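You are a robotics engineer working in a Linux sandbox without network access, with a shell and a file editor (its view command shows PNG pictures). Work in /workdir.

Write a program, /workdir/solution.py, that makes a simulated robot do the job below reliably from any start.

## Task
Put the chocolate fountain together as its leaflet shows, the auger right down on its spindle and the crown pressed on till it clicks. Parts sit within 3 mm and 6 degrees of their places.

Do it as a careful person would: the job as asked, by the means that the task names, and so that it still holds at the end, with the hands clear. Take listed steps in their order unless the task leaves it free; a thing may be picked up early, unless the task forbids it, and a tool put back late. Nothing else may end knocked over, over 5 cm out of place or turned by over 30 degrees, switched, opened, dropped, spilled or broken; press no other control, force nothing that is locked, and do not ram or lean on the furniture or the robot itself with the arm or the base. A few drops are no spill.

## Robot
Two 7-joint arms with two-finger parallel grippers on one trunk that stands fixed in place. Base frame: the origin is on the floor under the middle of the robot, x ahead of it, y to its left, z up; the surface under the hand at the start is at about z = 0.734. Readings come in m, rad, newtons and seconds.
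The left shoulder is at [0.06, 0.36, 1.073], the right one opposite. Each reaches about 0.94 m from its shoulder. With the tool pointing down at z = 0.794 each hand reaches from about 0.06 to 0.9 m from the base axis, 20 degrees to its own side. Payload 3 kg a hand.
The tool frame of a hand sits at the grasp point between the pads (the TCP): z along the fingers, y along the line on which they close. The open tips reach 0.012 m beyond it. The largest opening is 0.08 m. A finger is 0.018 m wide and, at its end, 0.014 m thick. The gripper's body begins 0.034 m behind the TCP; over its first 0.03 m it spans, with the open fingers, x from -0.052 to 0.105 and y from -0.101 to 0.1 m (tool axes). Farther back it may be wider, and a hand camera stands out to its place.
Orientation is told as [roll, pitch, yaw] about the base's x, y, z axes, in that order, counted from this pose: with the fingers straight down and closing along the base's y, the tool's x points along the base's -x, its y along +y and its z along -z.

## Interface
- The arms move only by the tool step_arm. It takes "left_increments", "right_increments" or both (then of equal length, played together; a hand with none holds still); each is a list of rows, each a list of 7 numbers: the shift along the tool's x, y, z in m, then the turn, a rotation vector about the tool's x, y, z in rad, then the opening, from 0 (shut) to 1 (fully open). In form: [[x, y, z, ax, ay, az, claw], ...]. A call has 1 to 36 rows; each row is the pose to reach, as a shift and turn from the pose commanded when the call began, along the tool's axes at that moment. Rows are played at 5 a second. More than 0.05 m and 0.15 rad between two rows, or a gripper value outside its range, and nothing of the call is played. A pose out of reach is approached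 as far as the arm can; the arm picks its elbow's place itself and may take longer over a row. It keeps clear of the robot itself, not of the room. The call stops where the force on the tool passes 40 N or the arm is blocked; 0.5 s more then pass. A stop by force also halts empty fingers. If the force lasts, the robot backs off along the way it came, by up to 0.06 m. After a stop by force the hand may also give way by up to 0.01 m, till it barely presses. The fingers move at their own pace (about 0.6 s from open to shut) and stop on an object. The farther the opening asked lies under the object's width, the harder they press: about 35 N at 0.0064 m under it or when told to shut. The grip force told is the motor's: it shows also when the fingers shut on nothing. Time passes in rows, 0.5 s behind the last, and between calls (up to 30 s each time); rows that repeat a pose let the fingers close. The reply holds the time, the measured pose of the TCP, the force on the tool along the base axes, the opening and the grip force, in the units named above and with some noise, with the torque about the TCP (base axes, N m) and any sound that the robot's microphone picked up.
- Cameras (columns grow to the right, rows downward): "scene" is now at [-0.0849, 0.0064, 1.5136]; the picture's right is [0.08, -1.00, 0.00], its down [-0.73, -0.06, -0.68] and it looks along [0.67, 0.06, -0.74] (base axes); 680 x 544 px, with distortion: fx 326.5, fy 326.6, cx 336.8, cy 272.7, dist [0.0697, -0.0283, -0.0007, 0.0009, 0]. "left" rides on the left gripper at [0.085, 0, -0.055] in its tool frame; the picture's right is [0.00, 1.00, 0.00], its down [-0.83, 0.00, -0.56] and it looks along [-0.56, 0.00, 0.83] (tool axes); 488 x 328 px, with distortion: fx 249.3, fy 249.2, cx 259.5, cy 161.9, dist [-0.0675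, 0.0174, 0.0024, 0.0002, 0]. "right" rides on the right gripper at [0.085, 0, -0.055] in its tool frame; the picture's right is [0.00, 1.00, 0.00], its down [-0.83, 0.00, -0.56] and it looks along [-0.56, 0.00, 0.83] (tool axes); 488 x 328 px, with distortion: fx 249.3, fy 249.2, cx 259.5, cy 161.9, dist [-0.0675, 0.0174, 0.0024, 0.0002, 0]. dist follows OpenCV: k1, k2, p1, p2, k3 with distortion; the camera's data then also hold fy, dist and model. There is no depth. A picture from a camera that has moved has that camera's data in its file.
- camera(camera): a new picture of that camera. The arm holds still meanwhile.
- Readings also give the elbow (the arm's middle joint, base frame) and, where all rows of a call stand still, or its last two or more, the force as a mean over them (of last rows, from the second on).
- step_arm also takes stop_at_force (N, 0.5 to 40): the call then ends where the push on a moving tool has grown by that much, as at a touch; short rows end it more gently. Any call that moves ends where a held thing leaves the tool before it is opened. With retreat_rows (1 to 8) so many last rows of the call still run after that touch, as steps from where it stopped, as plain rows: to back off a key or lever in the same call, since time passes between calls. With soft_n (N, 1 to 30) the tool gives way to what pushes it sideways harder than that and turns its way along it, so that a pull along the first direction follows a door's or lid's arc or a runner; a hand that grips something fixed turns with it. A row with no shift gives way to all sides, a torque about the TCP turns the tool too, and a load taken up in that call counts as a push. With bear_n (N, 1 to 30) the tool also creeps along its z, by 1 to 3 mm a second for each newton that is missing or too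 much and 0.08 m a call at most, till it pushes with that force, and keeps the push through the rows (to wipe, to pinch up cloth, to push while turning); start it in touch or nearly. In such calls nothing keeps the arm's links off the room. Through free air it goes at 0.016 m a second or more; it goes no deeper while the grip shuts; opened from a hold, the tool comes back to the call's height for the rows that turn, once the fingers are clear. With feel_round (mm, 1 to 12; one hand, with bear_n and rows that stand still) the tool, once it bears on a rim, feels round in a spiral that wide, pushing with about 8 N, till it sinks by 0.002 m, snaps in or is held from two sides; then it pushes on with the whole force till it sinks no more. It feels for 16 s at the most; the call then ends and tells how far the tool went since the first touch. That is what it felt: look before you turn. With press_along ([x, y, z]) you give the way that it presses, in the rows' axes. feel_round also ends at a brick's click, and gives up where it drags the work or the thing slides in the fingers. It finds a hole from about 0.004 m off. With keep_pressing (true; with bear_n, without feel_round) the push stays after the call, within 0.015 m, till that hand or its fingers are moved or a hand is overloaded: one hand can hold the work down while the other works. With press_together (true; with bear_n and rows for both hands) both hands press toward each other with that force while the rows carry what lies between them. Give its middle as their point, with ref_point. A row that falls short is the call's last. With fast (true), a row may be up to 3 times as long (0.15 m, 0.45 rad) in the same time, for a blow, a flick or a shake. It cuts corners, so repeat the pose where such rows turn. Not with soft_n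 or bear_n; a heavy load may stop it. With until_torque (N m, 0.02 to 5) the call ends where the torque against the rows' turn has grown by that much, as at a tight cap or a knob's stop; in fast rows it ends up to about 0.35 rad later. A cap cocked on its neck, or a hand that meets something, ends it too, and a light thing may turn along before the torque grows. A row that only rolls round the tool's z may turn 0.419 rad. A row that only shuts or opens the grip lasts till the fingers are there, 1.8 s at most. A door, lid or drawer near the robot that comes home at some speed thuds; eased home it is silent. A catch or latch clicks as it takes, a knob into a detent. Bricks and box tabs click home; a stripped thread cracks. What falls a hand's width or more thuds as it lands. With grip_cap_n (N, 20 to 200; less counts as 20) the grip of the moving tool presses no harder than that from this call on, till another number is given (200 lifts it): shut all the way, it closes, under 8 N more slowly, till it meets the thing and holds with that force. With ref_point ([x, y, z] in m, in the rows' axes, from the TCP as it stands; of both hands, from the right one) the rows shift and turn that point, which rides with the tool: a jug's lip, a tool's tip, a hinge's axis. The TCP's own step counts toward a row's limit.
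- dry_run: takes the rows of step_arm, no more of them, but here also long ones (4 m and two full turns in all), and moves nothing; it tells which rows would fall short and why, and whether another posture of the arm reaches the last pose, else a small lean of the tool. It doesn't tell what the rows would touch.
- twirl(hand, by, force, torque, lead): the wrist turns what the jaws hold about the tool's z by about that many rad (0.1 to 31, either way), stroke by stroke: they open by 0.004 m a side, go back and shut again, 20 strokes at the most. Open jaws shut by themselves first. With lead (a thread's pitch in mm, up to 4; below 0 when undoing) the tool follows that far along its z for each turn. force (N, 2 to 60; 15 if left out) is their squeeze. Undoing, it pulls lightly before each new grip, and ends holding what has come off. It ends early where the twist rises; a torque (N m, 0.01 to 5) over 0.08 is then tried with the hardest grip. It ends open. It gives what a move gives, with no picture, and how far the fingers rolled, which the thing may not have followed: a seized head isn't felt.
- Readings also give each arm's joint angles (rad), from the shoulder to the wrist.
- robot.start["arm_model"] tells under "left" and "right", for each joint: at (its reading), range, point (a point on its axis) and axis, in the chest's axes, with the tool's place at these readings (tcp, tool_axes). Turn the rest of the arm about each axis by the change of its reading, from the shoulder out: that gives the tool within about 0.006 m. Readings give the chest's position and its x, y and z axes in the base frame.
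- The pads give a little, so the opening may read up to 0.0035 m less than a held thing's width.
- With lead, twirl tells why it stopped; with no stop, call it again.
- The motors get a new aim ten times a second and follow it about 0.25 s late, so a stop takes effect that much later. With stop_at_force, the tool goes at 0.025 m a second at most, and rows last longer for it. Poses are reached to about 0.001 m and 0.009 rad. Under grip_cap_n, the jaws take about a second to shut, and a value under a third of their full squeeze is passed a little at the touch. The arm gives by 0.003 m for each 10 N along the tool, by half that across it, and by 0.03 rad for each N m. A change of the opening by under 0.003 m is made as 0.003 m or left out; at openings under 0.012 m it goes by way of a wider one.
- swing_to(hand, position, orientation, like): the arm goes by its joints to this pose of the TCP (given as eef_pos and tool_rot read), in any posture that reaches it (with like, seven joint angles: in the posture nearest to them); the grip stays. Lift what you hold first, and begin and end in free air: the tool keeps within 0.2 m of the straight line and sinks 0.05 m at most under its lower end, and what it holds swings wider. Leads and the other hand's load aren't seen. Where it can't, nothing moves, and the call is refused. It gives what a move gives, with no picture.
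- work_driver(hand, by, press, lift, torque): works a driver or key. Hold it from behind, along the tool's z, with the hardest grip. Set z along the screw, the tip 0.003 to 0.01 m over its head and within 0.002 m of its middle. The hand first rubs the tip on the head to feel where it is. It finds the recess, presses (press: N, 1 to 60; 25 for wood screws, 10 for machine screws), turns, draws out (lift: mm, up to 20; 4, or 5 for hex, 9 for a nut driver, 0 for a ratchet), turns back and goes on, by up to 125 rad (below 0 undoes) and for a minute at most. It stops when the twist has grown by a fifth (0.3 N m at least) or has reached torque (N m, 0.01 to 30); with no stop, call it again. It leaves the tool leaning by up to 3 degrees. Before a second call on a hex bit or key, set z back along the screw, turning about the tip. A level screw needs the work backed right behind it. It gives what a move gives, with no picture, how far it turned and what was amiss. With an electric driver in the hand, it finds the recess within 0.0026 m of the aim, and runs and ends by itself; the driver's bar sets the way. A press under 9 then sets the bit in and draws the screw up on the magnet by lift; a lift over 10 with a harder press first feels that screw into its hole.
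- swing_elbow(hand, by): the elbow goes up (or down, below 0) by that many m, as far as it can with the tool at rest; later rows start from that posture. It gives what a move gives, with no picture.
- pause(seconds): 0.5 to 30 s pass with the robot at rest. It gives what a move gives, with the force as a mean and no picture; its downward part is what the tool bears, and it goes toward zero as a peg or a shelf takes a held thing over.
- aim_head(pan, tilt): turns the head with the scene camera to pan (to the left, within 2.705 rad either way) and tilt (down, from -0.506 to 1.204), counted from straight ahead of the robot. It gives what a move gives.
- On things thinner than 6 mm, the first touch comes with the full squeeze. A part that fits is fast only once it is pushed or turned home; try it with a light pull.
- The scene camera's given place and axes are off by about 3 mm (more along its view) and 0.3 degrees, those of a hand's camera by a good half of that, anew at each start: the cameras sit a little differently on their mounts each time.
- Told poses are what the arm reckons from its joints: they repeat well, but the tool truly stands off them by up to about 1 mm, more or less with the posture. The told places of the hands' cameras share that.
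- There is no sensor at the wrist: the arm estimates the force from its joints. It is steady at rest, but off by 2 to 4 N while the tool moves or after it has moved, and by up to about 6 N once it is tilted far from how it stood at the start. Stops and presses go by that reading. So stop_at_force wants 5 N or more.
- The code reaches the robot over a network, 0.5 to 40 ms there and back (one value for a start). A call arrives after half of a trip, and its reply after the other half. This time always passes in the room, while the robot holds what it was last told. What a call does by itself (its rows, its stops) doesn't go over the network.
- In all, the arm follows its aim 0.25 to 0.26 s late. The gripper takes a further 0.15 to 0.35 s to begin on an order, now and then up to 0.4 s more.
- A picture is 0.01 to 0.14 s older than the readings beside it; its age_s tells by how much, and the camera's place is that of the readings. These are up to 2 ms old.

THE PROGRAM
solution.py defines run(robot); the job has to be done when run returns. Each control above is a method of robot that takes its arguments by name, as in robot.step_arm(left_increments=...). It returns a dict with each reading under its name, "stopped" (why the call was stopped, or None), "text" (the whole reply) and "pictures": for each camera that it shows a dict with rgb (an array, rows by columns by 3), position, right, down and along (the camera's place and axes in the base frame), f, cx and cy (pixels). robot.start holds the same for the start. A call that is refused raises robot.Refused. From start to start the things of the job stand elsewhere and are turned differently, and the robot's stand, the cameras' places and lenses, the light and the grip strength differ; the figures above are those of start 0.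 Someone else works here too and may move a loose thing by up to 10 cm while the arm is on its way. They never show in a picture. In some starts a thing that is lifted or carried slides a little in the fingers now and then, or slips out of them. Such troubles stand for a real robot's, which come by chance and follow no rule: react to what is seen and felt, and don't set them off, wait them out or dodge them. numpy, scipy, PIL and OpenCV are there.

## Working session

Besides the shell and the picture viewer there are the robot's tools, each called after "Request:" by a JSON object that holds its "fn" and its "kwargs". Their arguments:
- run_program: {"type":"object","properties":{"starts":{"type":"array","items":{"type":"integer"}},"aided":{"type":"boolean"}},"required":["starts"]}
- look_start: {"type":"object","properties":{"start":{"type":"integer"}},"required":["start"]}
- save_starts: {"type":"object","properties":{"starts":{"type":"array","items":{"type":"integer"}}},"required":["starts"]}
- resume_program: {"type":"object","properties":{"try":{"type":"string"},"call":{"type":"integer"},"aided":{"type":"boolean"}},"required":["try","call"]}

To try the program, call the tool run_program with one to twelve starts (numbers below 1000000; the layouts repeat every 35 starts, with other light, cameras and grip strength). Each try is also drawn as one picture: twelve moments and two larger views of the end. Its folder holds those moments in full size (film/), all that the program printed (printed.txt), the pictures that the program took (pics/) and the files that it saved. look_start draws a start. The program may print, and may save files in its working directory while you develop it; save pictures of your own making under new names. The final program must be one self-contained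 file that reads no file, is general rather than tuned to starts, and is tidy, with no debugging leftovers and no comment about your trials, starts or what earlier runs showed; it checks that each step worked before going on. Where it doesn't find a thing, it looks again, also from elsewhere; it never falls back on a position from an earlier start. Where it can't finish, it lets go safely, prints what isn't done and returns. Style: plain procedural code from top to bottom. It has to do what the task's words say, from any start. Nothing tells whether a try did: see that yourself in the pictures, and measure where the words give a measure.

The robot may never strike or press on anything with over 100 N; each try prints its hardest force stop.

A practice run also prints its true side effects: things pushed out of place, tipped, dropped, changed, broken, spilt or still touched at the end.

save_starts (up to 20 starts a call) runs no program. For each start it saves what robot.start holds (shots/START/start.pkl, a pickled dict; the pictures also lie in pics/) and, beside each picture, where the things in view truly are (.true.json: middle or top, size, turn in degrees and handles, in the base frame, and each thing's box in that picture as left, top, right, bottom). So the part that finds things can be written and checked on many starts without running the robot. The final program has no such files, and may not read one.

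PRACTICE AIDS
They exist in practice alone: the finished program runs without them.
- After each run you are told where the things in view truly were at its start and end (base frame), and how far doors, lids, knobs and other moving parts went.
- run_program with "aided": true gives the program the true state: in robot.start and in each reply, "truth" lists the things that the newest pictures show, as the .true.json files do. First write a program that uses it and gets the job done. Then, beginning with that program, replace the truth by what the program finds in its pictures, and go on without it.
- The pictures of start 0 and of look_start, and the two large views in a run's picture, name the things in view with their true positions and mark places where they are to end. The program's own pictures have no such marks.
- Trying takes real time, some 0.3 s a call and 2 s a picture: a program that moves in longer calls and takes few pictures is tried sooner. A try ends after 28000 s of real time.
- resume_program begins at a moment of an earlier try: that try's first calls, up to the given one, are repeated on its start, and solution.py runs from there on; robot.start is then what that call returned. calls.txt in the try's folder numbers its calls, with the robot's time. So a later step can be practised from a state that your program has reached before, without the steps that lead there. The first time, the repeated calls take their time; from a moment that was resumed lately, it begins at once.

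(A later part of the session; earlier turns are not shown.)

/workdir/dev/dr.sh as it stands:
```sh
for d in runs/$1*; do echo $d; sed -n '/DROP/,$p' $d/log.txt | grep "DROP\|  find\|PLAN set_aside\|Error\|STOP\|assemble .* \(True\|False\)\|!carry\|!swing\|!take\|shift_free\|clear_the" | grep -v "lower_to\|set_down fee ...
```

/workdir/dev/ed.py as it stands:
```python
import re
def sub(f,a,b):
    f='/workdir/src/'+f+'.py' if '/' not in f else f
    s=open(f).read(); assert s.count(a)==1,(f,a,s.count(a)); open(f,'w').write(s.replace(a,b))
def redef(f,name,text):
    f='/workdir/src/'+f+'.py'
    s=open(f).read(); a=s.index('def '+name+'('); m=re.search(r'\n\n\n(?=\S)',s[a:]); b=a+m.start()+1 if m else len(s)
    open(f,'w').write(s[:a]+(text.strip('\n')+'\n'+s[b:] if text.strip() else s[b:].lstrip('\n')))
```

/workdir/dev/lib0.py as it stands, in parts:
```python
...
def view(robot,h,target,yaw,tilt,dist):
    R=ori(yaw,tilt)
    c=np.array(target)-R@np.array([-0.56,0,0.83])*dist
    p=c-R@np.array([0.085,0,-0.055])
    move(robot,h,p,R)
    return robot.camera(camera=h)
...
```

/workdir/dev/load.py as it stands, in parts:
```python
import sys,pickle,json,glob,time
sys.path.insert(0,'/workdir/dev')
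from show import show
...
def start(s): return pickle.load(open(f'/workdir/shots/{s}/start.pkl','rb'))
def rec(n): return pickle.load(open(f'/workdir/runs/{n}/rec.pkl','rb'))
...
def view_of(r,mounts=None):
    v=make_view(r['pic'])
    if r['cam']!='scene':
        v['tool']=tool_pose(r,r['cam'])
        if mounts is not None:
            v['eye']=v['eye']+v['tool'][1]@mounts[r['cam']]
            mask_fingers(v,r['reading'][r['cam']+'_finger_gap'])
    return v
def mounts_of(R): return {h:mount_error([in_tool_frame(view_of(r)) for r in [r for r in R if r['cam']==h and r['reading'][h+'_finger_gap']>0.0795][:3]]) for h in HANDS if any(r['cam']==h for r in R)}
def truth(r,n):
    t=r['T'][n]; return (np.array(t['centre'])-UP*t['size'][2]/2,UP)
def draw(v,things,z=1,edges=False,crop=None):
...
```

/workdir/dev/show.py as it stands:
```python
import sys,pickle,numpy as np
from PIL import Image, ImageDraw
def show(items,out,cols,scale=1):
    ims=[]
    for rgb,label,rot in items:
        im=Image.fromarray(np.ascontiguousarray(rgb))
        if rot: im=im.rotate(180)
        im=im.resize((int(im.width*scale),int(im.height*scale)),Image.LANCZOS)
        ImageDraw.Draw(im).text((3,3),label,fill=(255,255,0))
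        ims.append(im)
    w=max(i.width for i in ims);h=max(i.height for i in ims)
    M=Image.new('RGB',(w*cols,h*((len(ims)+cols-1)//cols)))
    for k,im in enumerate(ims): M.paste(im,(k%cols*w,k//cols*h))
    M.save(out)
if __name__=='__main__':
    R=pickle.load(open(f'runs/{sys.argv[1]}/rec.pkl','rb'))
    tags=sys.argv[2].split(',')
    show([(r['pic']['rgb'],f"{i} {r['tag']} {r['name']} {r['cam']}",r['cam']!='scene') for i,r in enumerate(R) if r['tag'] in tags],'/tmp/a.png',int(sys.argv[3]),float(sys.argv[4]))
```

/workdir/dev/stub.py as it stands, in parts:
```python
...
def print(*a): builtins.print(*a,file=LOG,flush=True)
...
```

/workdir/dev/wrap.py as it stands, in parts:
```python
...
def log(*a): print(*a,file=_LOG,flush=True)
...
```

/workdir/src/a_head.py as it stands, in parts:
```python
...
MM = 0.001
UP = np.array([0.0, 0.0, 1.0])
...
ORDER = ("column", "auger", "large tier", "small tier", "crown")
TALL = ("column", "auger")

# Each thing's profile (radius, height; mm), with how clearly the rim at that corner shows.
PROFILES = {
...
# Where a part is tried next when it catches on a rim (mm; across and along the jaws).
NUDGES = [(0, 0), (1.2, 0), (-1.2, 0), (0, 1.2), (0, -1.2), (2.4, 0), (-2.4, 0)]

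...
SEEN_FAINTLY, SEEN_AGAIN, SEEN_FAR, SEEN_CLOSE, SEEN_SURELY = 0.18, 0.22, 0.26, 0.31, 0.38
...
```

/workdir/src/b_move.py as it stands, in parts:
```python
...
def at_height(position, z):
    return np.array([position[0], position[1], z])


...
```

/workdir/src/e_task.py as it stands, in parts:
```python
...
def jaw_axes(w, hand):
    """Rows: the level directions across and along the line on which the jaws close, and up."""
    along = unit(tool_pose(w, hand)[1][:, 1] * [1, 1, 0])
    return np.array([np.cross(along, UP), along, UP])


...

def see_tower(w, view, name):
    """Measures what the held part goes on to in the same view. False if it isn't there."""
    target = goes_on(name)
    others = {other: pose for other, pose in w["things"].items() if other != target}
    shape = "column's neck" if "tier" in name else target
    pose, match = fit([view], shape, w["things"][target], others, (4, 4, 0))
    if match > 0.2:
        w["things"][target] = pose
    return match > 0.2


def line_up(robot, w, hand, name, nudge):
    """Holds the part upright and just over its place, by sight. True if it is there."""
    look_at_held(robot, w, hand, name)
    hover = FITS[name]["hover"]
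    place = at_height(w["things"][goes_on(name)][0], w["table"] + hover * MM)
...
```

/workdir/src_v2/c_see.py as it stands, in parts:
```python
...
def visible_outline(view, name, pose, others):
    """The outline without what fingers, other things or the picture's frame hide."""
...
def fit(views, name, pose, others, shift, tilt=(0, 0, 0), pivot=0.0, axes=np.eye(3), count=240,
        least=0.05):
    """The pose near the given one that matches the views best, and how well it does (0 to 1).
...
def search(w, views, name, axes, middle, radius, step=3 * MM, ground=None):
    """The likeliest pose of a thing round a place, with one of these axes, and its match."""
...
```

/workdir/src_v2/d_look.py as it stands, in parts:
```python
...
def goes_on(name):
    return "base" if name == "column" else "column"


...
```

Request:
{"fn": "run_program", "kwargs": {"starts": [2,4,6,12,16,19,26,28,60,62,64,67], "aided": true}}

```text
start 2: the program ran to its end; ended at 252 s after 154 calls; force stops 0; side effects: none; picture: runs/025_start2/film.png
truly, at the start (base frame, m): fountain base middle [0.661, 0.083, 0.78], turned 60.0 degrees; fountain column middle [0.744, 0.315, 0.801], turned 98.0 degrees; fountain auger middle [0.46, -0.008, 0.824], turned -115.0 degrees; large fountain tier middle [0.894, 0.186, 0.75], turned -44.0 degrees; small fountain tier middle [0.543, -0.15, 0.748], turned 22.0 degrees; fountain crown middle [0.385, -0.074, 0.742], turned 178.0 degrees; auger stand middle [0.46, -0.008, 0.754], turned -115.0 degrees; fountain leaflet middle [0.839, -0.172, 0.864], turned -124.0 degrees
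truly, at the end (base frame, m): fountain base middle [0.661, 0.083, 0.78], turned 60.0 degrees; fountain column middle [0.661, 0.083, 0.867], turned 84.0 degrees; fountain auger middle [0.661, 0.083, 0.882], turned -65.0 degrees; large fountain tier middle [0.661, 0.083, 0.849], turned -119.0 degrees; small fountain tier middle [0.661, 0.083, 0.896], turned -38.0 degrees; fountain crown middle [0.661, 0.083, 0.936], turned -155.0 degrees
The fountain is put together.

start 4: the program ran to its end; ended at 266 s after 175 calls; force stops 0; side effects: none; picture: runs/025_start4/film.png
truly, at the start (base frame, m): fountain base middle [0.756, 0.153, 0.778], turned -129.0 degrees; fountain column middle [0.787, 0.386, 0.799], turned 69.0 degrees; fountain auger middle [0.579, 0.176, 0.822], turned -132.0 degrees; large fountain tier middle [0.902, 0.328, 0.748], turned 121.0 degrees; small fountain tier middle [0.655, -0.061, 0.746], turned 115.0 degrees; fountain crown middle [0.509, 0.051, 0.74], turned -68.0 degrees; auger stand middle [0.579, 0.176, 0.752], turned -132.0 degrees
truly, at the end (base frame, m): fountain base middle [0.756, 0.153, 0.778], turned -129.0 degrees; fountain column middle [0.756, 0.153, 0.865], turned 55.0 degrees; fountain auger middle [0.757, 0.153, 0.88], turned -132.0 degrees; large fountain tier middle [0.757, 0.153, 0.847], turned 80.0 degrees; small fountain tier middle [0.756, 0.153, 0.894], turned 130.0 degrees; fountain crown middle [0.756, 0.153, 0.934], turned -62.0 degrees
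The fountain is put together.

start 6: the program ran to its end; ended at 264 s after 168 calls; force stops 0; side effects: none; picture: runs/025_start6/film.png
truly, at the start (base frame, m): fountain base middle [0.72, 0.035, 0.784], turned 147.0 degrees; fountain column middle [0.752, 0.314, 0.805], turned -17.0 degrees; fountain auger middle [0.555, 0.096, 0.828], turned -133.0 degrees; large fountain tier middle [0.9, 0.138, 0.754], turned 133.0 degrees; small fountain tier middle [0.523, -0.053, 0.752], turned 126.0 degrees; fountain crown middle [0.611, -0.104, 0.746], turned -140.0 degrees; auger stand middle [0.555, 0.096, 0.757], turned -133.0 degrees
truly, at the end (base frame, m): fountain base middle [0.72, 0.035, 0.784], turned 147.0 degrees; fountain column middle [0.72, 0.036, 0.871], turned -32.0 degrees; fountain auger middle [0.72, 0.036, 0.886], turned -149.0 degrees; large fountain tier middle [0.72, 0.035, 0.853], turned 73.0 degrees; small fountain tier middle [0.72, 0.036, 0.9], turned 98.0 degrees; fountain crown middle [0.72, 0.036, 0.94], turned -133.0 degrees
The fountain is put together.

start 12: the program ran to its end; ended at 597 s after 278 calls; force stops 0; side effects: none; picture: runs/025_start12/film.png
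truly, at the start (base frame, m): fountain base middle [0.746, 0.112, 0.781], turned -63.0 degrees; fountain column middle [0.586, 0.054, 0.802], turned 45.0 degrees; fountain auger middle [0.675, -0.079, 0.825], turned -88.0 degrees; large fountain tier middle [0.562, 0.231, 0.751], turned 43.0 degrees; small fountain tier middle [0.828, -0.042, 0.749], turned 37.0 degrees; fountain crown middle [0.761, -0.146, 0.743], turned 169.0 degrees; auger stand middle [0.675, -0.079, 0.754], turned -88.0 degrees
truly, at the end (base frame, m): fountain base middle [0.746, 0.112, 0.781], turned -63.0 degrees; fountain column middle [0.747, 0.111, 0.868], turned 60.0 degrees; fountain auger middle [0.746, 0.112, 0.883], turned -72.0 degrees; large fountain tier middle [0.747, 0.111, 0.85], turned 43.0 degrees; small fountain tier middle [0.747, 0.112, 0.897], turned 52.0 degrees; fountain crown middle [0.918, 0.071, 0.754], turned -176.0 degrees
Not done: these parts are not on the fountain: crown

start 16: the program ran to its end; ended at 334 s after 202 calls; force stops 0; side effects: none; picture: runs/025_start16/film.png
truly, at the start (base frame, m): fountain base middle [0.681, -0.107, 0.772], turned -60.0 degrees; fountain column middle [0.713, 0.11, 0.793], turned 132.0 degrees; fountain auger middle [0.472, -0.153, 0.816], turned -170.0 degrees; large fountain tier middle [0.866, -0.036, 0.742], turned -44.0 degrees; small fountain tier middle [0.549, -0.285, 0.74], turned 26.0 degrees; fountain crown middle [0.33, -0.122, 0.734], turned 139.0 degrees; fountain leaflet middle [0.789, -0.352, 0.856], turned -149.0 degrees; auger stand middle [0.472, -0.153, 0.745], turned -170.0 degrees
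truly, at the end (base frame, m): fountain base middle [0.681, -0.107, 0.772], turned -60.0 degrees; fountain column middle [0.681, -0.108, 0.859], turned 117.0 degrees; fountain auger middle [0.681, -0.107, 0.874], turned -170.0 degrees; large fountain tier middle [0.681, -0.108, 0.841], turned -144.0 degrees; small fountain tier middle [0.681, -0.108, 0.888], turned 46.0 degrees; fountain crown middle [0.681, -0.108, 0.928], turned 124.0 degrees
The fountain is put together.

start 19: the program ran to its end; ended at 300 s after 189 calls; force stops 0; side effects: none; picture: runs/025_start19/film.png
truly, at the start (base frame, m): fountain base middle [0.66, 0.119, 0.784], turned -108.0 degrees; fountain column middle [0.529, 0.172, 0.805], turned -76.0 degrees; fountain auger middle [0.542, -0.015, 0.828], turned -111.0 degrees; large fountain tier middle [0.686, 0.325, 0.754], turned 107.0 degrees; small fountain tier middle [0.614, -0.147, 0.752], turned 49.0 degrees; fountain crown middle [0.502, -0.099, 0.746], turned -142.0 degrees; auger stand middle [0.542, -0.015, 0.758], turned -111.0 degrees
truly, at the end (base frame, m): fountain base middle [0.66, 0.119, 0.784], turned -108.0 degrees; fountain column middle [0.66, 0.118, 0.871], turned -75.0 degrees; fountain auger middle [0.66, 0.119, 0.886], turned -96.0 degrees; large fountain tier middle [0.66, 0.119, 0.853], turned 87.0 degrees; small fountain tier middle [0.66, 0.118, 0.9], turned 8.0 degrees; fountain crown middle [0.66, 0.118, 0.94], turned -116.0 degrees
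The fountain is put together.

start 26: the program ran to its end; ended at 317 s after 210 calls; force stops 0; side effects: none; picture: runs/025_start26/film.png
truly, at the start (base frame, m): fountain base middle [0.656, 0.185, 0.787], turned -122.0 degrees; fountain column middle [0.749, 0.277, 0.808], turned 49.0 degrees; fountain auger middle [0.489, 0.197, 0.831], turned -115.0 degrees; large fountain tier middle [0.82, 0.438, 0.757], turned -169.0 degrees; small fountain tier middle [0.605, -0.026, 0.755], turned 131.0 degrees; fountain crown middle [0.493, 0.065, 0.749], turned 62.0 degrees; auger stand middle [0.489, 0.197, 0.761], turned -115.0 degrees
truly, at the end (base frame, m): fountain base middle [0.656, 0.185, 0.787], turned -122.0 degrees; fountain column middle [0.656, 0.184, 0.874], turned 34.0 degrees; fountain auger middle [0.656, 0.184, 0.889], turned -121.0 degrees; large fountain tier middle [0.656, 0.184, 0.856], turned 112.0 degrees; small fountain tier middle [0.656, 0.184, 0.903], turned 161.0 degrees; fountain crown middle [0.656, 0.184, 0.943], turned 77.0 degrees
The fountain is put together.

start 28: the program ran to its end; ended at 265 s after 169 calls; force stops 0; side effects: none; picture: runs/025_start28/film.png
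truly, at the start (base frame, m): fountain base middle [0.729, 0.093, 0.777], turned -30.0 degrees; fountain column middle [0.708, 0.336, 0.798], turned 58.0 degrees; fountain auger middle [0.497, 0.016, 0.821], turned -133.0 degrees; large fountain tier middle [0.877, 0.249, 0.747], turned 93.0 degrees; small fountain tier middle [0.597, -0.033, 0.745], turned -153.0 degrees; fountain crown middle [0.446, -0.07, 0.739], turned 136.0 degrees; auger stand middle [0.497, 0.016, 0.751], turned -133.0 degrees; fountain leaflet middle [0.848, -0.181, 0.861], turned -137.0 degrees
truly, at the end (base frame, m): fountain base middle [0.729, 0.093, 0.777], turned -30.0 degrees; fountain column middle [0.729, 0.092, 0.864], turned 45.0 degrees; fountain auger middle [0.729, 0.093, 0.879], turned -157.0 degrees; large fountain tier middle [0.729, 0.092, 0.846], turned 38.0 degrees; small fountain tier middle [0.729, 0.093, 0.893], turned -153.0 degrees; fountain crown middle [0.729, 0.092, 0.933], turned 165.0 degrees
The fountain is put together.

start 60: the program ran to its end; ended at 232 s after 148 calls; force stops 0; side effects: none; picture: runs/025_start60/film.png
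truly, at the start (base frame, m): fountain base middle [0.683, -0.002, 0.776], turned 136.0 degrees; fountain column middle [0.586, 0.122, 0.797], turned -17.0 degrees; fountain auger middle [0.487, 0.029, 0.82], turned -144.0 degrees; large fountain tier middle [0.866, 0.182, 0.746], turned 137.0 degrees; small fountain tier middle [0.625, -0.164, 0.744], turned -132.0 degrees; fountain crown middle [0.514, -0.113, 0.738], turned 51.0 degrees; auger stand middle [0.487, 0.029, 0.749], turned -144.0 degrees
truly, at the end (base frame, m): fountain base middle [0.683, -0.002, 0.776], turned 136.0 degrees; fountain column middle [0.683, -0.002, 0.863], turned -32.0 degrees; fountain auger middle [0.683, -0.002, 0.878], turned -159.0 degrees; large fountain tier middle [0.682, -0.002, 0.845], turned 97.0 degrees; small fountain tier middle [0.683, -0.002, 0.892], turned -100.0 degrees; fountain crown middle [0.683, -0.002, 0.932], turned 66.0 degrees
The fountain is put together.

start 62: the program ran to its end; ended at 223 s after 146 calls; force stops 0; side effects: none; picture: runs/025_start62/film.png
truly, at the start (base frame, m): fountain base middle [0.693, 0.115, 0.784], turned -29.0 degrees; fountain column middle [0.759, 0.256, 0.805], turned -4.0 degrees; fountain auger middle [0.551, 0.021, 0.828], turned -106.0 degrees; large fountain tier middle [0.909, 0.244, 0.754], turned -50.0 degrees; small fountain tier middle [0.699, -0.15, 0.752], turned 160.0 degrees; fountain crown middle [0.569, -0.11, 0.746], turned -131.0 degrees; auger stand middle [0.551, 0.021, 0.758], turned -106.0 degrees
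truly, at the end (base frame, m): fountain base middle [0.693, 0.115, 0.784], turned -29.0 degrees; fountain column middle [0.693, 0.114, 0.871], turned -18.0 degrees; fountain auger middle [0.693, 0.115, 0.886], turned -92.0 degrees; large fountain tier middle [0.693, 0.114, 0.853], turned -124.0 degrees; small fountain tier middle [0.693, 0.114, 0.9], turned -137.0 degrees; fountain crown middle [0.693, 0.114, 0.94], turned -111.0 degrees
The fountain is put together.

start 64: the program ran to its end; ended at 266 s after 169 calls; force stops 0; side effects: none; picture: runs/025_start64/film.png
truly, at the start (base frame, m): fountain base middle [0.681, 0.041, 0.771], turned -123.0 degrees; fountain column middle [0.582, 0.211, 0.792], turned -173.0 degrees; fountain auger middle [0.495, 0.059, 0.815], turned -119.0 degrees; large fountain tier middle [0.806, 0.233, 0.741], turned 47.0 degrees; small fountain tier middle [0.592, -0.119, 0.739], turned 63.0 degrees; fountain crown middle [0.452, -0.027, 0.733], turned -124.0 degrees; auger stand middle [0.495, 0.059, 0.744], turned -119.0 degrees; fountain leaflet middle [0.916, -0.115, 0.854], turned -142.0 degrees
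truly, at the end (base frame, m): fountain base middle [0.681, 0.041, 0.771], turned -123.0 degrees; fountain column middle [0.681, 0.041, 0.858], turned 172.0 degrees; fountain auger middle [0.681, 0.041, 0.873], turned -121.0 degrees; large fountain tier middle [0.681, 0.041, 0.84], turned 15.0 degrees; small fountain tier middle [0.681, 0.041, 0.887], turned 91.0 degrees; fountain crown middle [0.681, 0.041, 0.927], turned -108.0 degrees
The fountain is put together.

start 67: the program ran to its end; ended at 226 s after 144 calls; force stops 0; side effects: none; picture: runs/025_start67/film.png
truly, at the start (base frame, m): fountain base middle [0.693, 0.267, 0.786], turned 148.0 degrees; fountain column middle [0.553, 0.365, 0.807], turned -28.0 degrees; fountain auger middle [0.504, 0.252, 0.83], turned -138.0 degrees; large fountain tier middle [0.728, 0.513, 0.756], turned -164.0 degrees; small fountain tier middle [0.405, 0.115, 0.754], turned -132.0 degrees; fountain crown middle [0.573, 0.096, 0.748], turned 0.0 degrees; auger stand middle [0.504, 0.252, 0.76], turned -138.0 degrees
truly, at the end (base frame, m): fountain base middle [0.693, 0.267, 0.786], turned 148.0 degrees; fountain column middle [0.693, 0.267, 0.873], turned -45.0 degrees; fountain auger middle [0.693, 0.267, 0.888], turned -137.0 degrees; large fountain tier middle [0.693, 0.266, 0.855], turned 166.0 degrees; small fountain tier middle [0.693, 0.267, 0.902], turned -147.0 degrees; fountain crown middle [0.693, 0.267, 0.942], turned 15.0 degrees
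The fountain is put together.
```

```bash
cd /workdir && python3 dev/an.py 025 60 | grep -v "locate .* True\|STOP put_on carry" | awk '/! find/{if(p)next;p=1;print;next}{p=0;print}' | sed 's/ F \[.*//; s/: the held thing left the tool/ LEFT/' | cut -c1-100
```

```text
025_start4
  !slide_on large tier False h 141.9
  !carry crown False h 63.2
  ! find crown m 0.49 err [-0.8 2. 0.4] tt 0 r 172 z 11
025_start6
  PLAN bring_within_reach large tier NONE t 14.3
  PLAN set_aside large tier NONE t 14.3
  !set_aside large tier False
  PLAN assemble large tier NONE t 93.9
  !set_aside large tier True
  ! find large tier m 0.52 err [-0. -0.2 -0.1] tt 0 r 208 z 19
025_start12
  !slide_on auger False h 205.8
  fit see_tower column (4, 4, 0) m 0.29 d [ 0.2 -0.1 0. ] err [ 0.4 -0.7 -1.4] tt 0
  !slide_on auger False h 205.9
  fit reach_for crown [7 7 5] m 0.07 d [-4.8 -7.1 1.4] err [28.3 18.9 1.1] tt 0
  ! find crown m 0.47 err [ 1.7 -1.7 -0.4] tt 0 r 303 z 11
  fit see_tower column (4, 4, 0) m 0.20 d [0. 1.9 0. ] err [ 0.3 2.6 -0.7] tt 0
  !line_up crown False h 243.7
  STOP set_down carry row 16 (left hand) LEFT; thud [-0.4, -0.1, 0.9] [-0.2, -1.4, 1.1]
  !carry crown False h 260.5
  ! find crown m 0.28 tilt 69.0 err [-0.3 -0.4 -0.3] tt 69 r 177 z 23
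  fit locate crown (3, 3, 0) m 0.21 d [ 0.8 -0.3 0. ] tilt 69.0 err [ 0.8 -0.7 -0.3] tt 69
  ! find crown m 0.15 tilt 72.3 err [-195.3 -35. 97.3] tt 69 r 177 z 23
  fit locate crown (3, 3, 0) m 0.13 d [-2.9 -0.2 0. ] tilt 72.3 err [-198.3 -35.2 97.3] tt 69
  ! find crown m 0.22 tilt 69.0 err [-4.3 -0.7 -0.3] tt 69 r 177 z 23
  fit locate crown (3, 3, 0) m 0.20 d [0.5 0. 0. ] tilt 69.0 err [ 0.5 -0.6 -0.3] tt 69
  ! find crown m 0.17 tilt 119.9 err [-148.7 59.6 196.3] tt 69 r 177 z 23
  fit locate crown (3, 3, 0) m 0.30 d [ 0.6 -1.1 0. ] tilt 119.9 err [-148.1 58.5 196.3] tt 69
  ! find crown m 0.28 tilt 69.0 err [ 0.2 -0. -0.3] tt 69 r 177 z 23
  fit locate crown (3, 3, 0) m 0.17 d [ 0.2 -0.2 0. ] tilt 69.0 err [ 0.6 -0.3 -0.3] tt 69
  ! find crown m 0.18 tilt 106.8 err [-233. 10.4 89.6] tt 69 r 177 z 23
  fit locate crown (3, 3, 0) m 0.24 d [0.3 0.5 0. ] tilt 106.8 err [-232.7 10.9 89.6] tt 69
  ! find crown m 0.29 tilt 69.0 err [ 0.4 -0.3 -0.3] tt 69 r 177 z 23
  PLAN assemble crown NONE t 405.6
  PLAN set_aside crown NONE t 405.6
  !set_aside crown False
  !shift_free crown False
  !clear_the_way crown False
  ! find crown m 0.27 tilt 69.0 err [ 0.1 -0.5 -0.3] tt 69 r 177 z 23
  fit locate crown (3, 3, 0) m 0.22 d [ 0.2 -0. 0. ] tilt 69.0 err [ 0.6 -0.5 -0.3] tt 69
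  ! find crown m 0.22 tilt 69.0 err [-3.7 -0.3 -0.3] tt 69 r 177 z 23
  fit locate crown (3, 3, 0) m 0.17 d [ 0.4 -0.1 0. ] tilt 69.0 err [ 0.4 -0.4 -0.3] tt 69
  ! find crown m 0.17 tilt 152.4 err [-171.5 41.3 189.5] tt 69 r 177 z 23
  fit locate crown (3, 3, 0) m 0.35 d [0. 0. 0.] tilt 152.4 err [-171.5 41.4 189.5] tt 69
  ! find crown m 0.28 tilt 69.0 err [ 0.4 -0.2 -0.3] tt 69 r 177 z 23
  fit locate crown (3, 3, 0) m 0.18 d [-0.1 -0.1 0. ] tilt 69.0 err [ 0.3 -0.4 -0.3] tt 69
  ! find crown m 0.16 tilt 76.6 err [-201.5 -18.7 111. ] tt 69 r 177 z 23
  fit locate crown (3, 3, 0) m 0.16 d [-0.1 0. 0. ] tilt 76.6 err [-201.6 -18.7 111. ] tt 69
  ! find crown m 0.19 tilt 69.0 err [-393.7 -84.4 -0.3] tt 69 r 177 z 23
  fit locate crown (3, 3, 0) m 0.11 d [1.7 0.3 0. ] tilt 69.0 err [-391.8 -84.1 -0.3] tt 69
  ! find crown m 0.21 tilt 69.0 err [-446.5 597.3 -0.3] tt 69 r 177 z 23
  fit locate crown (3, 3, 0) m 0.24 d [-0.7 0.5 0. ] tilt 69.0 err [-390.9 649.2 -0.3] tt 69
  ! find crown m 0.13 tilt 69.0 err [ 71.2 -159.2 -0.3] tt 69 r 177 z 23
  !locate crown False
  !assemble crown False
025_start16
  PLAN bring_within_reach large tier NONE t 17.2
  STOP set_down feel_along row 5 (right hand): the force on the tool changed [0.4, 1.1, -0.5] [-0.1,
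  !set_aside large tier True
  ! find large tier m 0.60 err [ 0.9 -1.6 -0. ] tt 0 r 192 z 19
  !carry small tier False h 64.3
  ! find small tier m 0.59 err [-0.8 0.1 0.2] tt 0 r 227 z 17
025_start19
  !carry large tier False h 41.3
  ! find large tier m 0.60 err [1.2 0.3 0.3] tt 0 r 204 z 19
  fit reach_for crown [7 7 5] m 0.04 d [-6.2 -3.3 -1. ] err [58.8 7.6 -1.1] tt 0
  ! find crown m 0.45 err [ 1.4 -1.3 -0.1] tt 0 r 321 z 11
025_start26
  STOP lift_to move_to row 5 (left hand) LEFT; [0.3, 0.0, 0.6] [0.8, 0.2, -0.6]
  ! find auger m 0.40 err [0.4 0.2 1.3] tt 0 r 168 z 92
  !slide_on auger False h 205.0
  !slide_on auger False h 205.1
  !carry small tier False h 52.1
  ! find small tier m 0.52 err [0.8 1.1 0.9] tt 0 r 181 z 16
025_start28
  STOP lift_to move_to row 4 (left hand) LEFT; [-0.5, 0.4, -0.6] [0.5, 1.4, 1.8]
  ! find auger m 0.43 err [-1.2 0.7 0.1] tt 0 r 243 z 93
025_start62
  REFUSED swing_to swing it found no way there; nothing moved
  REFUSED swing_to swing it found no way there; nothing moved
025_start64
  !carry large tier False h 64.8
  ! find large tier m 0.58 err [ 0.5 1. -0.5] tt 0 r 189 z 19
```

```bash
cd /workdir && cat > dev/x5.py <<'EOF'
from load import *
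import re
M={}; A=[]
num=lambda s:np.array([float(x) for x in s.split()])
for d in sorted(sum((glob.glob(f'runs/{p}*') for p in sys.argv[1:]),[])):
    L=open(d+'/log.txt').read().split('\n'); part=None; R=None; first=True
    for i,l in enumerate(L):
        if l.startswith('PLAN assemble'): part=re.match(r'PLAN assemble (.*?) (left|right|NONE)',l)[1]
        if ' pic ' in l: k=int(l.split()[1])
        if 'fit look_at_held auger (1.5' in l: ea=num(re.search(r'err \[(.*?)\]',l)[1]); ta=float(re.search(r'tilt (\S+)',l)[1])
        if 'fit see_tower' in l:
            m=float(re.search(r' m (\S+)',l)[1]); M.setdefault(part,[]).append(m)
            if part=='auger' and first:
                first=False; R=R or rec(d[5:]); r=R[k]; X=jaw_axes(r,r['cam']); ec=num(re.search(r'err \[(.*?)\]',l)[1])
                ok=next((not x.strip().startswith('!') for x in L[i:] if 'slide_on' in x),None)
                A.append([*(X@ea),*(X@ec),ta,m,ok])
                if not ok: print(d[5:],k,r['cam'],np.array(A[-1]))
for p,m in M.items(): print(p,len(m),np.percentile(m,[0,5,25,50,100]))
A=np.array(A,float); print(len(A),A.mean(0),A.std(0))
EOF
python3 dev/x5.py 012 013 015 016 019 021 024 025
```

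```text
013_start14 18 left [-1.2  -0.12  0.   -1.6  -0.23  1.    0.3   0.41  0.  ]
013_start18 13 left [-2.06 -0.04  1.6  -1.24  0.55  1.8   0.1   0.4   0.  ]
013_start9 18 left [-2.91  0.6   1.4  -1.92  0.9  -0.8   0.7   0.44  0.  ]
021_start75 13 left [-4.05  0.05  1.7  -0.97  0.15 -1.1   0.8   0.33  0.  ]
021_start78 13 left [-3.04  0.48  1.2  -1.14  0.99  0.1   0.3   0.39  0.  ]
024_start9 13 left [-1.6   0.91 -0.1  -1.29  1.8  -0.7   0.2   0.38  0.  ]
025_start12 13 left [ 0.12 -0.19 -1.5  -0.12 -0.62 -1.4   0.5   0.3   0.  ]
025_start26 18 left [-0.73 -0.27  0.7  -0.45 -0.78  1.3   0.2   0.4   0.  ]
column 68 [0.38 0.43 0.49 0.53 0.65]
auger 72 [0.28 0.31 0.35 0.38 0.5 ]
large tier 44 [0.4  0.43 0.46 0.49 0.64]
small tier 37 [0.43 0.45 0.48 0.52 0.64]
crown 29 [0.2  0.35 0.53 0.58 0.74]
58 [-1.03 -0.16  0.27 -0.87 -0.35  0.22  0.41  0.39  0.86] [0.98 0.5  0.84 0.58 0.74 0.85 0.21 0.04 0.34]
```

```bash
cd /workdir && for d in 013_start14 013_start18 013_start9 024_start9 025_start12 025_start26; do echo $d $(grep -c '!slide_on auger' runs/$d/log.txt); done; grep "look_at_held auger (1.5\|see_tower\|slide_on auger\|STOP lower" runs/025_start12/log.txt | tr -s ' ' | sed 's/stopped in row//;s/the force on.*changed//' | cut -c1-120 | sed -n 3,16p; cat > dev/x6.py <<'EOF'
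from load import *
I=[]
R=rec('025_start12'); M=mounts_of(R)
K=[k for k,r in enumerate(R) if r['name']=='crown' and r['tag']=='look_at_held']
for k,ns in ((12,('auger','column')),(13,('auger','column')),(K[0],('crown','column')),(K[1],('crown','column'))):
    v=view_of(R[k],M); I.append((draw(v,[(n,truth(R[k],n)) for n in ns],crop=400),str(k),0))
show(I,'/tmp/a.png',4)
EOF
python3 dev/x6.py
```

```text
013_start14 2
013_start18 2
013_start9 2
024_start9 1
025_start12 2
025_start26 2
 fit see_tower column (4, 4, 0) m 0.30 d [ 0.4 -0.6 0. ] tilt 0.0 err [ 0.2 -0.6 -1.4] true tilt 0
 STOP lower_to feel_along  5 (left hand):  [-1.2, -1.2, 2.3] [-0.8, -0.5, 1.4]
 !slide_on auger False h 205.8 F [-1.2, -1.2, 2.3] gap 0.0138
 fit look_at_held auger (1.5, 1, 0) m 0.45 d [-0.1 -0. -0. ] tilt 0.5 err [-0.2 -0. -1.1] true tilt 0
 fit see_tower column (4, 4, 0) m 0.29 d [ 0.2 -0.1 0. ] tilt 0.0 err [ 0.4 -0.7 -1.4] true tilt 0
 STOP lower_to feel_along  5 (left hand):  [-1.5, 0.9, 2.1] [1.3, 0.2, 0.7]
 !slide_on auger False h 205.9 F [-1.5, 0.9, 2.1] gap 0.0138
 fit look_at_held auger (1.5, 1, 0) m 0.48 d [-0.3 -0.3 0. ] tilt 0.6 err [-0.2 -0.8 -1.4] true tilt 0
 fit see_tower column (4, 4, 0) m 0.34 d [-0. -0.1 0. ] tilt 0.0 err [ 0.4 -0.7 -1.4] true tilt 0
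 slide_on auger True h 66.1 F [-2.4, 2.3, 6.7] gap 0.0138
 fit see_tower column's neck (4, 4, 0) m 0.56 d [0.5 1.4 0. ] tilt 0.0 err [0.8 0.7 0.3] true tilt 0
 fit see_tower column's neck (4, 4, 0) m 0.55 d [-0.5 0. 0. ] tilt 0.0 err [ 0.3 0.7 -0.1] true tilt 0
 fit see_tower column (4, 4, 0) m 0.20 d [0. 1.9 0. ] tilt 0.0 err [ 0.3 2.6 -0.7] true tilt 0
```

View /tmp/a.png

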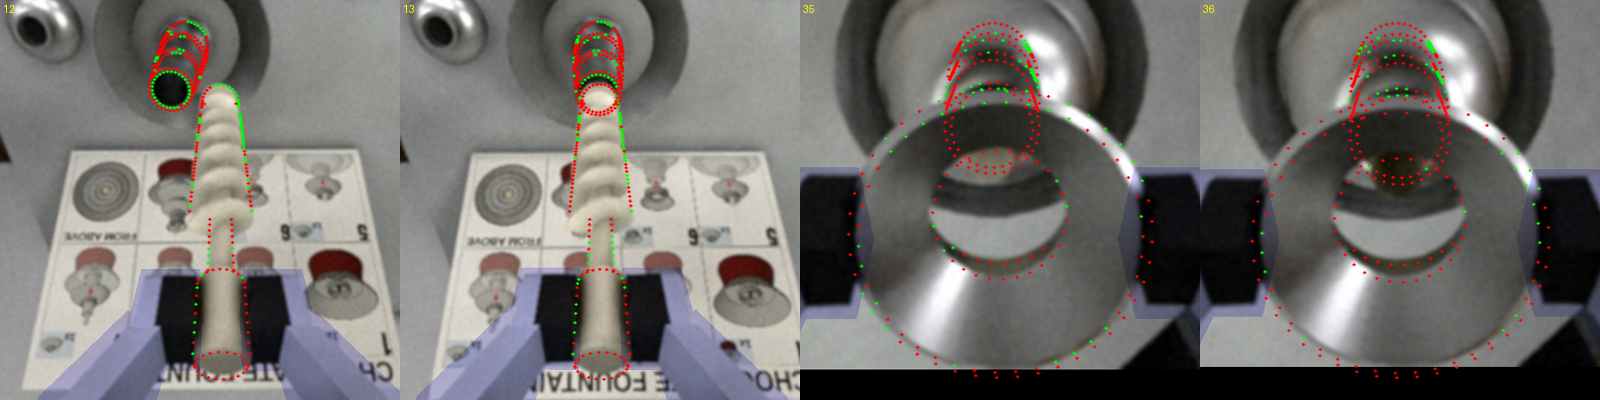

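```bash
cd /workdir && cat > dev/x7.py <<'EOF'
from load import *
import re
A=[];C=[]
for d in sorted(sum((glob.glob(f'runs/{p}*') for p in sys.argv[1:]),[])):
    R=rec(d[5:]); txt=open(d+'/log.txt').read(); M=None
    m=re.search(r'take column True.*table err (\S+)',txt)
    if not m or 'base' not in R[-1]['T']: continue
    te=float(m[1])*MM*UP; M=mounts_of(R)
    K=[k for k,r in enumerate(R) if r['tag']=='line_up' and r['name']=='auger'][:1]
    for k in K:
        X=jaw_axes(R[k],R[k]['cam']); o=[]
        for j in (k-1,k):
            T={n:truth(R[j],n) for n in ('base','auger')}; c=truth(R[k],'column'); p,m=fit([view_of(R[j],M)],'column',(c[0]+te,UP),T,(4,4,0)); o+=[*(X@(p[0]-c[0])/MM)[:2],m]
        ok=re.search(r'(!?)slide_on auger',txt); A.append(o+[o[0]-o[3],o[1]-o[4],not ok or not ok[1]])
    K=[k for k,r in enumerate(R) if r['tag']=='look_at_held' and r['name']=='crown'][1:2]
    for k in K:
        T={n:truth(R[k],n) for n in ('base',)+ORDER}; v=view_of(R[k],M); o=[]; X=jaw_axes(R[k],R[k]['cam'])
        for n in ('column','small tier','large tier'):
            p,m=fit([v],n,(T[n][0]+te,UP),T,(4,4,0)); o+=[*(X@(p[0]-T['column'][0])/MM)[:2],m]
        C.append(o+[visible_outline(v,'column',T['column'],T)[2]])
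A=np.array(A,float); print(len(A),A.mean(0),A.std(0)); print(A[A[:,-1]==0])
C=np.array(C); print(C.mean(0),C.std(0),C.min(0),sep='\n'); print(C[np.argsort(C[:,2])[:4]])
EOF
python3 dev/x7.py 012 013 021 024 025
```

```text
45 [-0.98 -0.38  0.49 -0.94 -0.36  0.38 -0.05 -0.02  0.82] [0.6  0.7  0.04 0.57 0.73 0.04 0.28 0.33 0.38]
[[-1.8   0.2   0.5  -1.74 -0.22  0.41 -0.06  0.42  0.  ]
 [-1.19  0.33  0.51 -1.19  0.53  0.4   0.   -0.2   0.  ]
 [-2.67 -0.61  0.46 -2.03  0.97  0.43 -0.64 -1.58  0.  ]
 [-2.04  0.17  0.44 -1.13  0.12  0.33 -0.91  0.05  0.  ]
 [-1.29  0.78  0.45 -1.2   0.94  0.38 -0.09 -0.16  0.  ]
 [-1.78  1.68  0.48 -1.47  1.74  0.38 -0.31 -0.07  0.  ]
 [-0.09 -0.77  0.44 -0.04 -0.64  0.3  -0.05 -0.13  0.  ]
 [-0.71 -0.65  0.51 -0.51 -0.84  0.4  -0.2   0.19  0.  ]]
[-1.03 -0.2   0.57 -0.57 -0.17  0.47 -0.7  -0.2   0.75  0.38]
[0.58 0.63 0.11 0.61 0.61 0.05 0.55 0.59 0.06 0.09]
[-2.33 -1.91  0.25 -1.71 -1.75  0.34 -1.79 -1.22  0.62  0.08]
[[-2.06 -0.25  0.25 -0.86 -1.75  0.46 -1.15 -1.22  0.71  0.16]
 [-1.27 -1.91  0.36 -0.26 -0.55  0.49 -0.53  0.45  0.79  0.1 ]
 [-0.28 -1.89  0.37 -1.58 -0.3   0.4  -1.14 -0.24  0.73  0.08]
 [-1.15 -0.01  0.47 -0.81  0.14  0.46 -0.62 -0.45  0.73  0.41]]
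```

```bash
cd /workdir && cat > /tmp/e.py <<'EOF'
import sys,re; sys.path.insert(0,'/workdir/dev')
from ed import *
redef('e_task','see_tower','''
def see_tower(w, view, name):
    """Measures what the held part goes on to in the same view. False if it isn't there.

    A tier leaves only the column's neck in sight; the crown hides that, but not the small tier.
    """
    things, target = w["things"], goes_on(name)
    mark = "small tier" if name == "crown" else target
    others = {other: pose for other, pose in things.items() if other != mark}
    shape = "column's neck" if name in TIERS else mark
    pose, match = fit([view], shape, things[mark], others, (4, 4, 0))
    if match > SEEN_FAINTLY:
        things[target] = (at_height(pose[0], things[target][0][2]), UP)
    return match > SEEN_FAINTLY
''')
sub('a_head','TALL = ("column", "auger")\n','TALL = ("column", "auger")\nTIERS = ("large tier", "small tier")\n')
sub('a_head','(1.2, 0), (-1.2, 0), (0, 1.2), (0, -1.2), (2.4, 0), (-2.4, 0)]','(-1.2, 0), (1.2, 0), (0, 1.2), (0, -1.2), (-2.4, 0), (2.4, 0)]')
EOF
python3 /tmp/e.py; grep -B3 -A2 REFUSED runs/025_start62/log.txt | cut -c1-140; python3 - <<'EOF'
import sys; sys.path.insert(0,'dev')
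from load import *
print(np.array(start(0)['arm_model']['left']['range']).T)
EOF
```

```text
  seen_on large tier True h 146.3 F [0.7, 0.6, -4.4] gap 0.0799
  assemble large tier True
PLAN assemble small tier left grip 28.5 lean -45 cost 0.5 [ 0.9  0.9 -0.1  0.9 -0.7  1.3 -1.6] t 128.9
    REFUSED swing_to swing it found no way there; nothing moved
    REFUSED swing_to swing it found no way there; nothing moved
   pic 20 left reach_for
    fit reach_for small tier [7 7 5] m 0.67 d [ 1.  -2.  -0.4] tilt 0.0 err [-0.3  0.2  0.4] true tilt 0
[[-2.86 -1.73 -2.86  0.1  -2.86 -0.58 -3.65]
 [ 2.86  1.73  2.86  3.04  2.86  3.12  2.08]]
```

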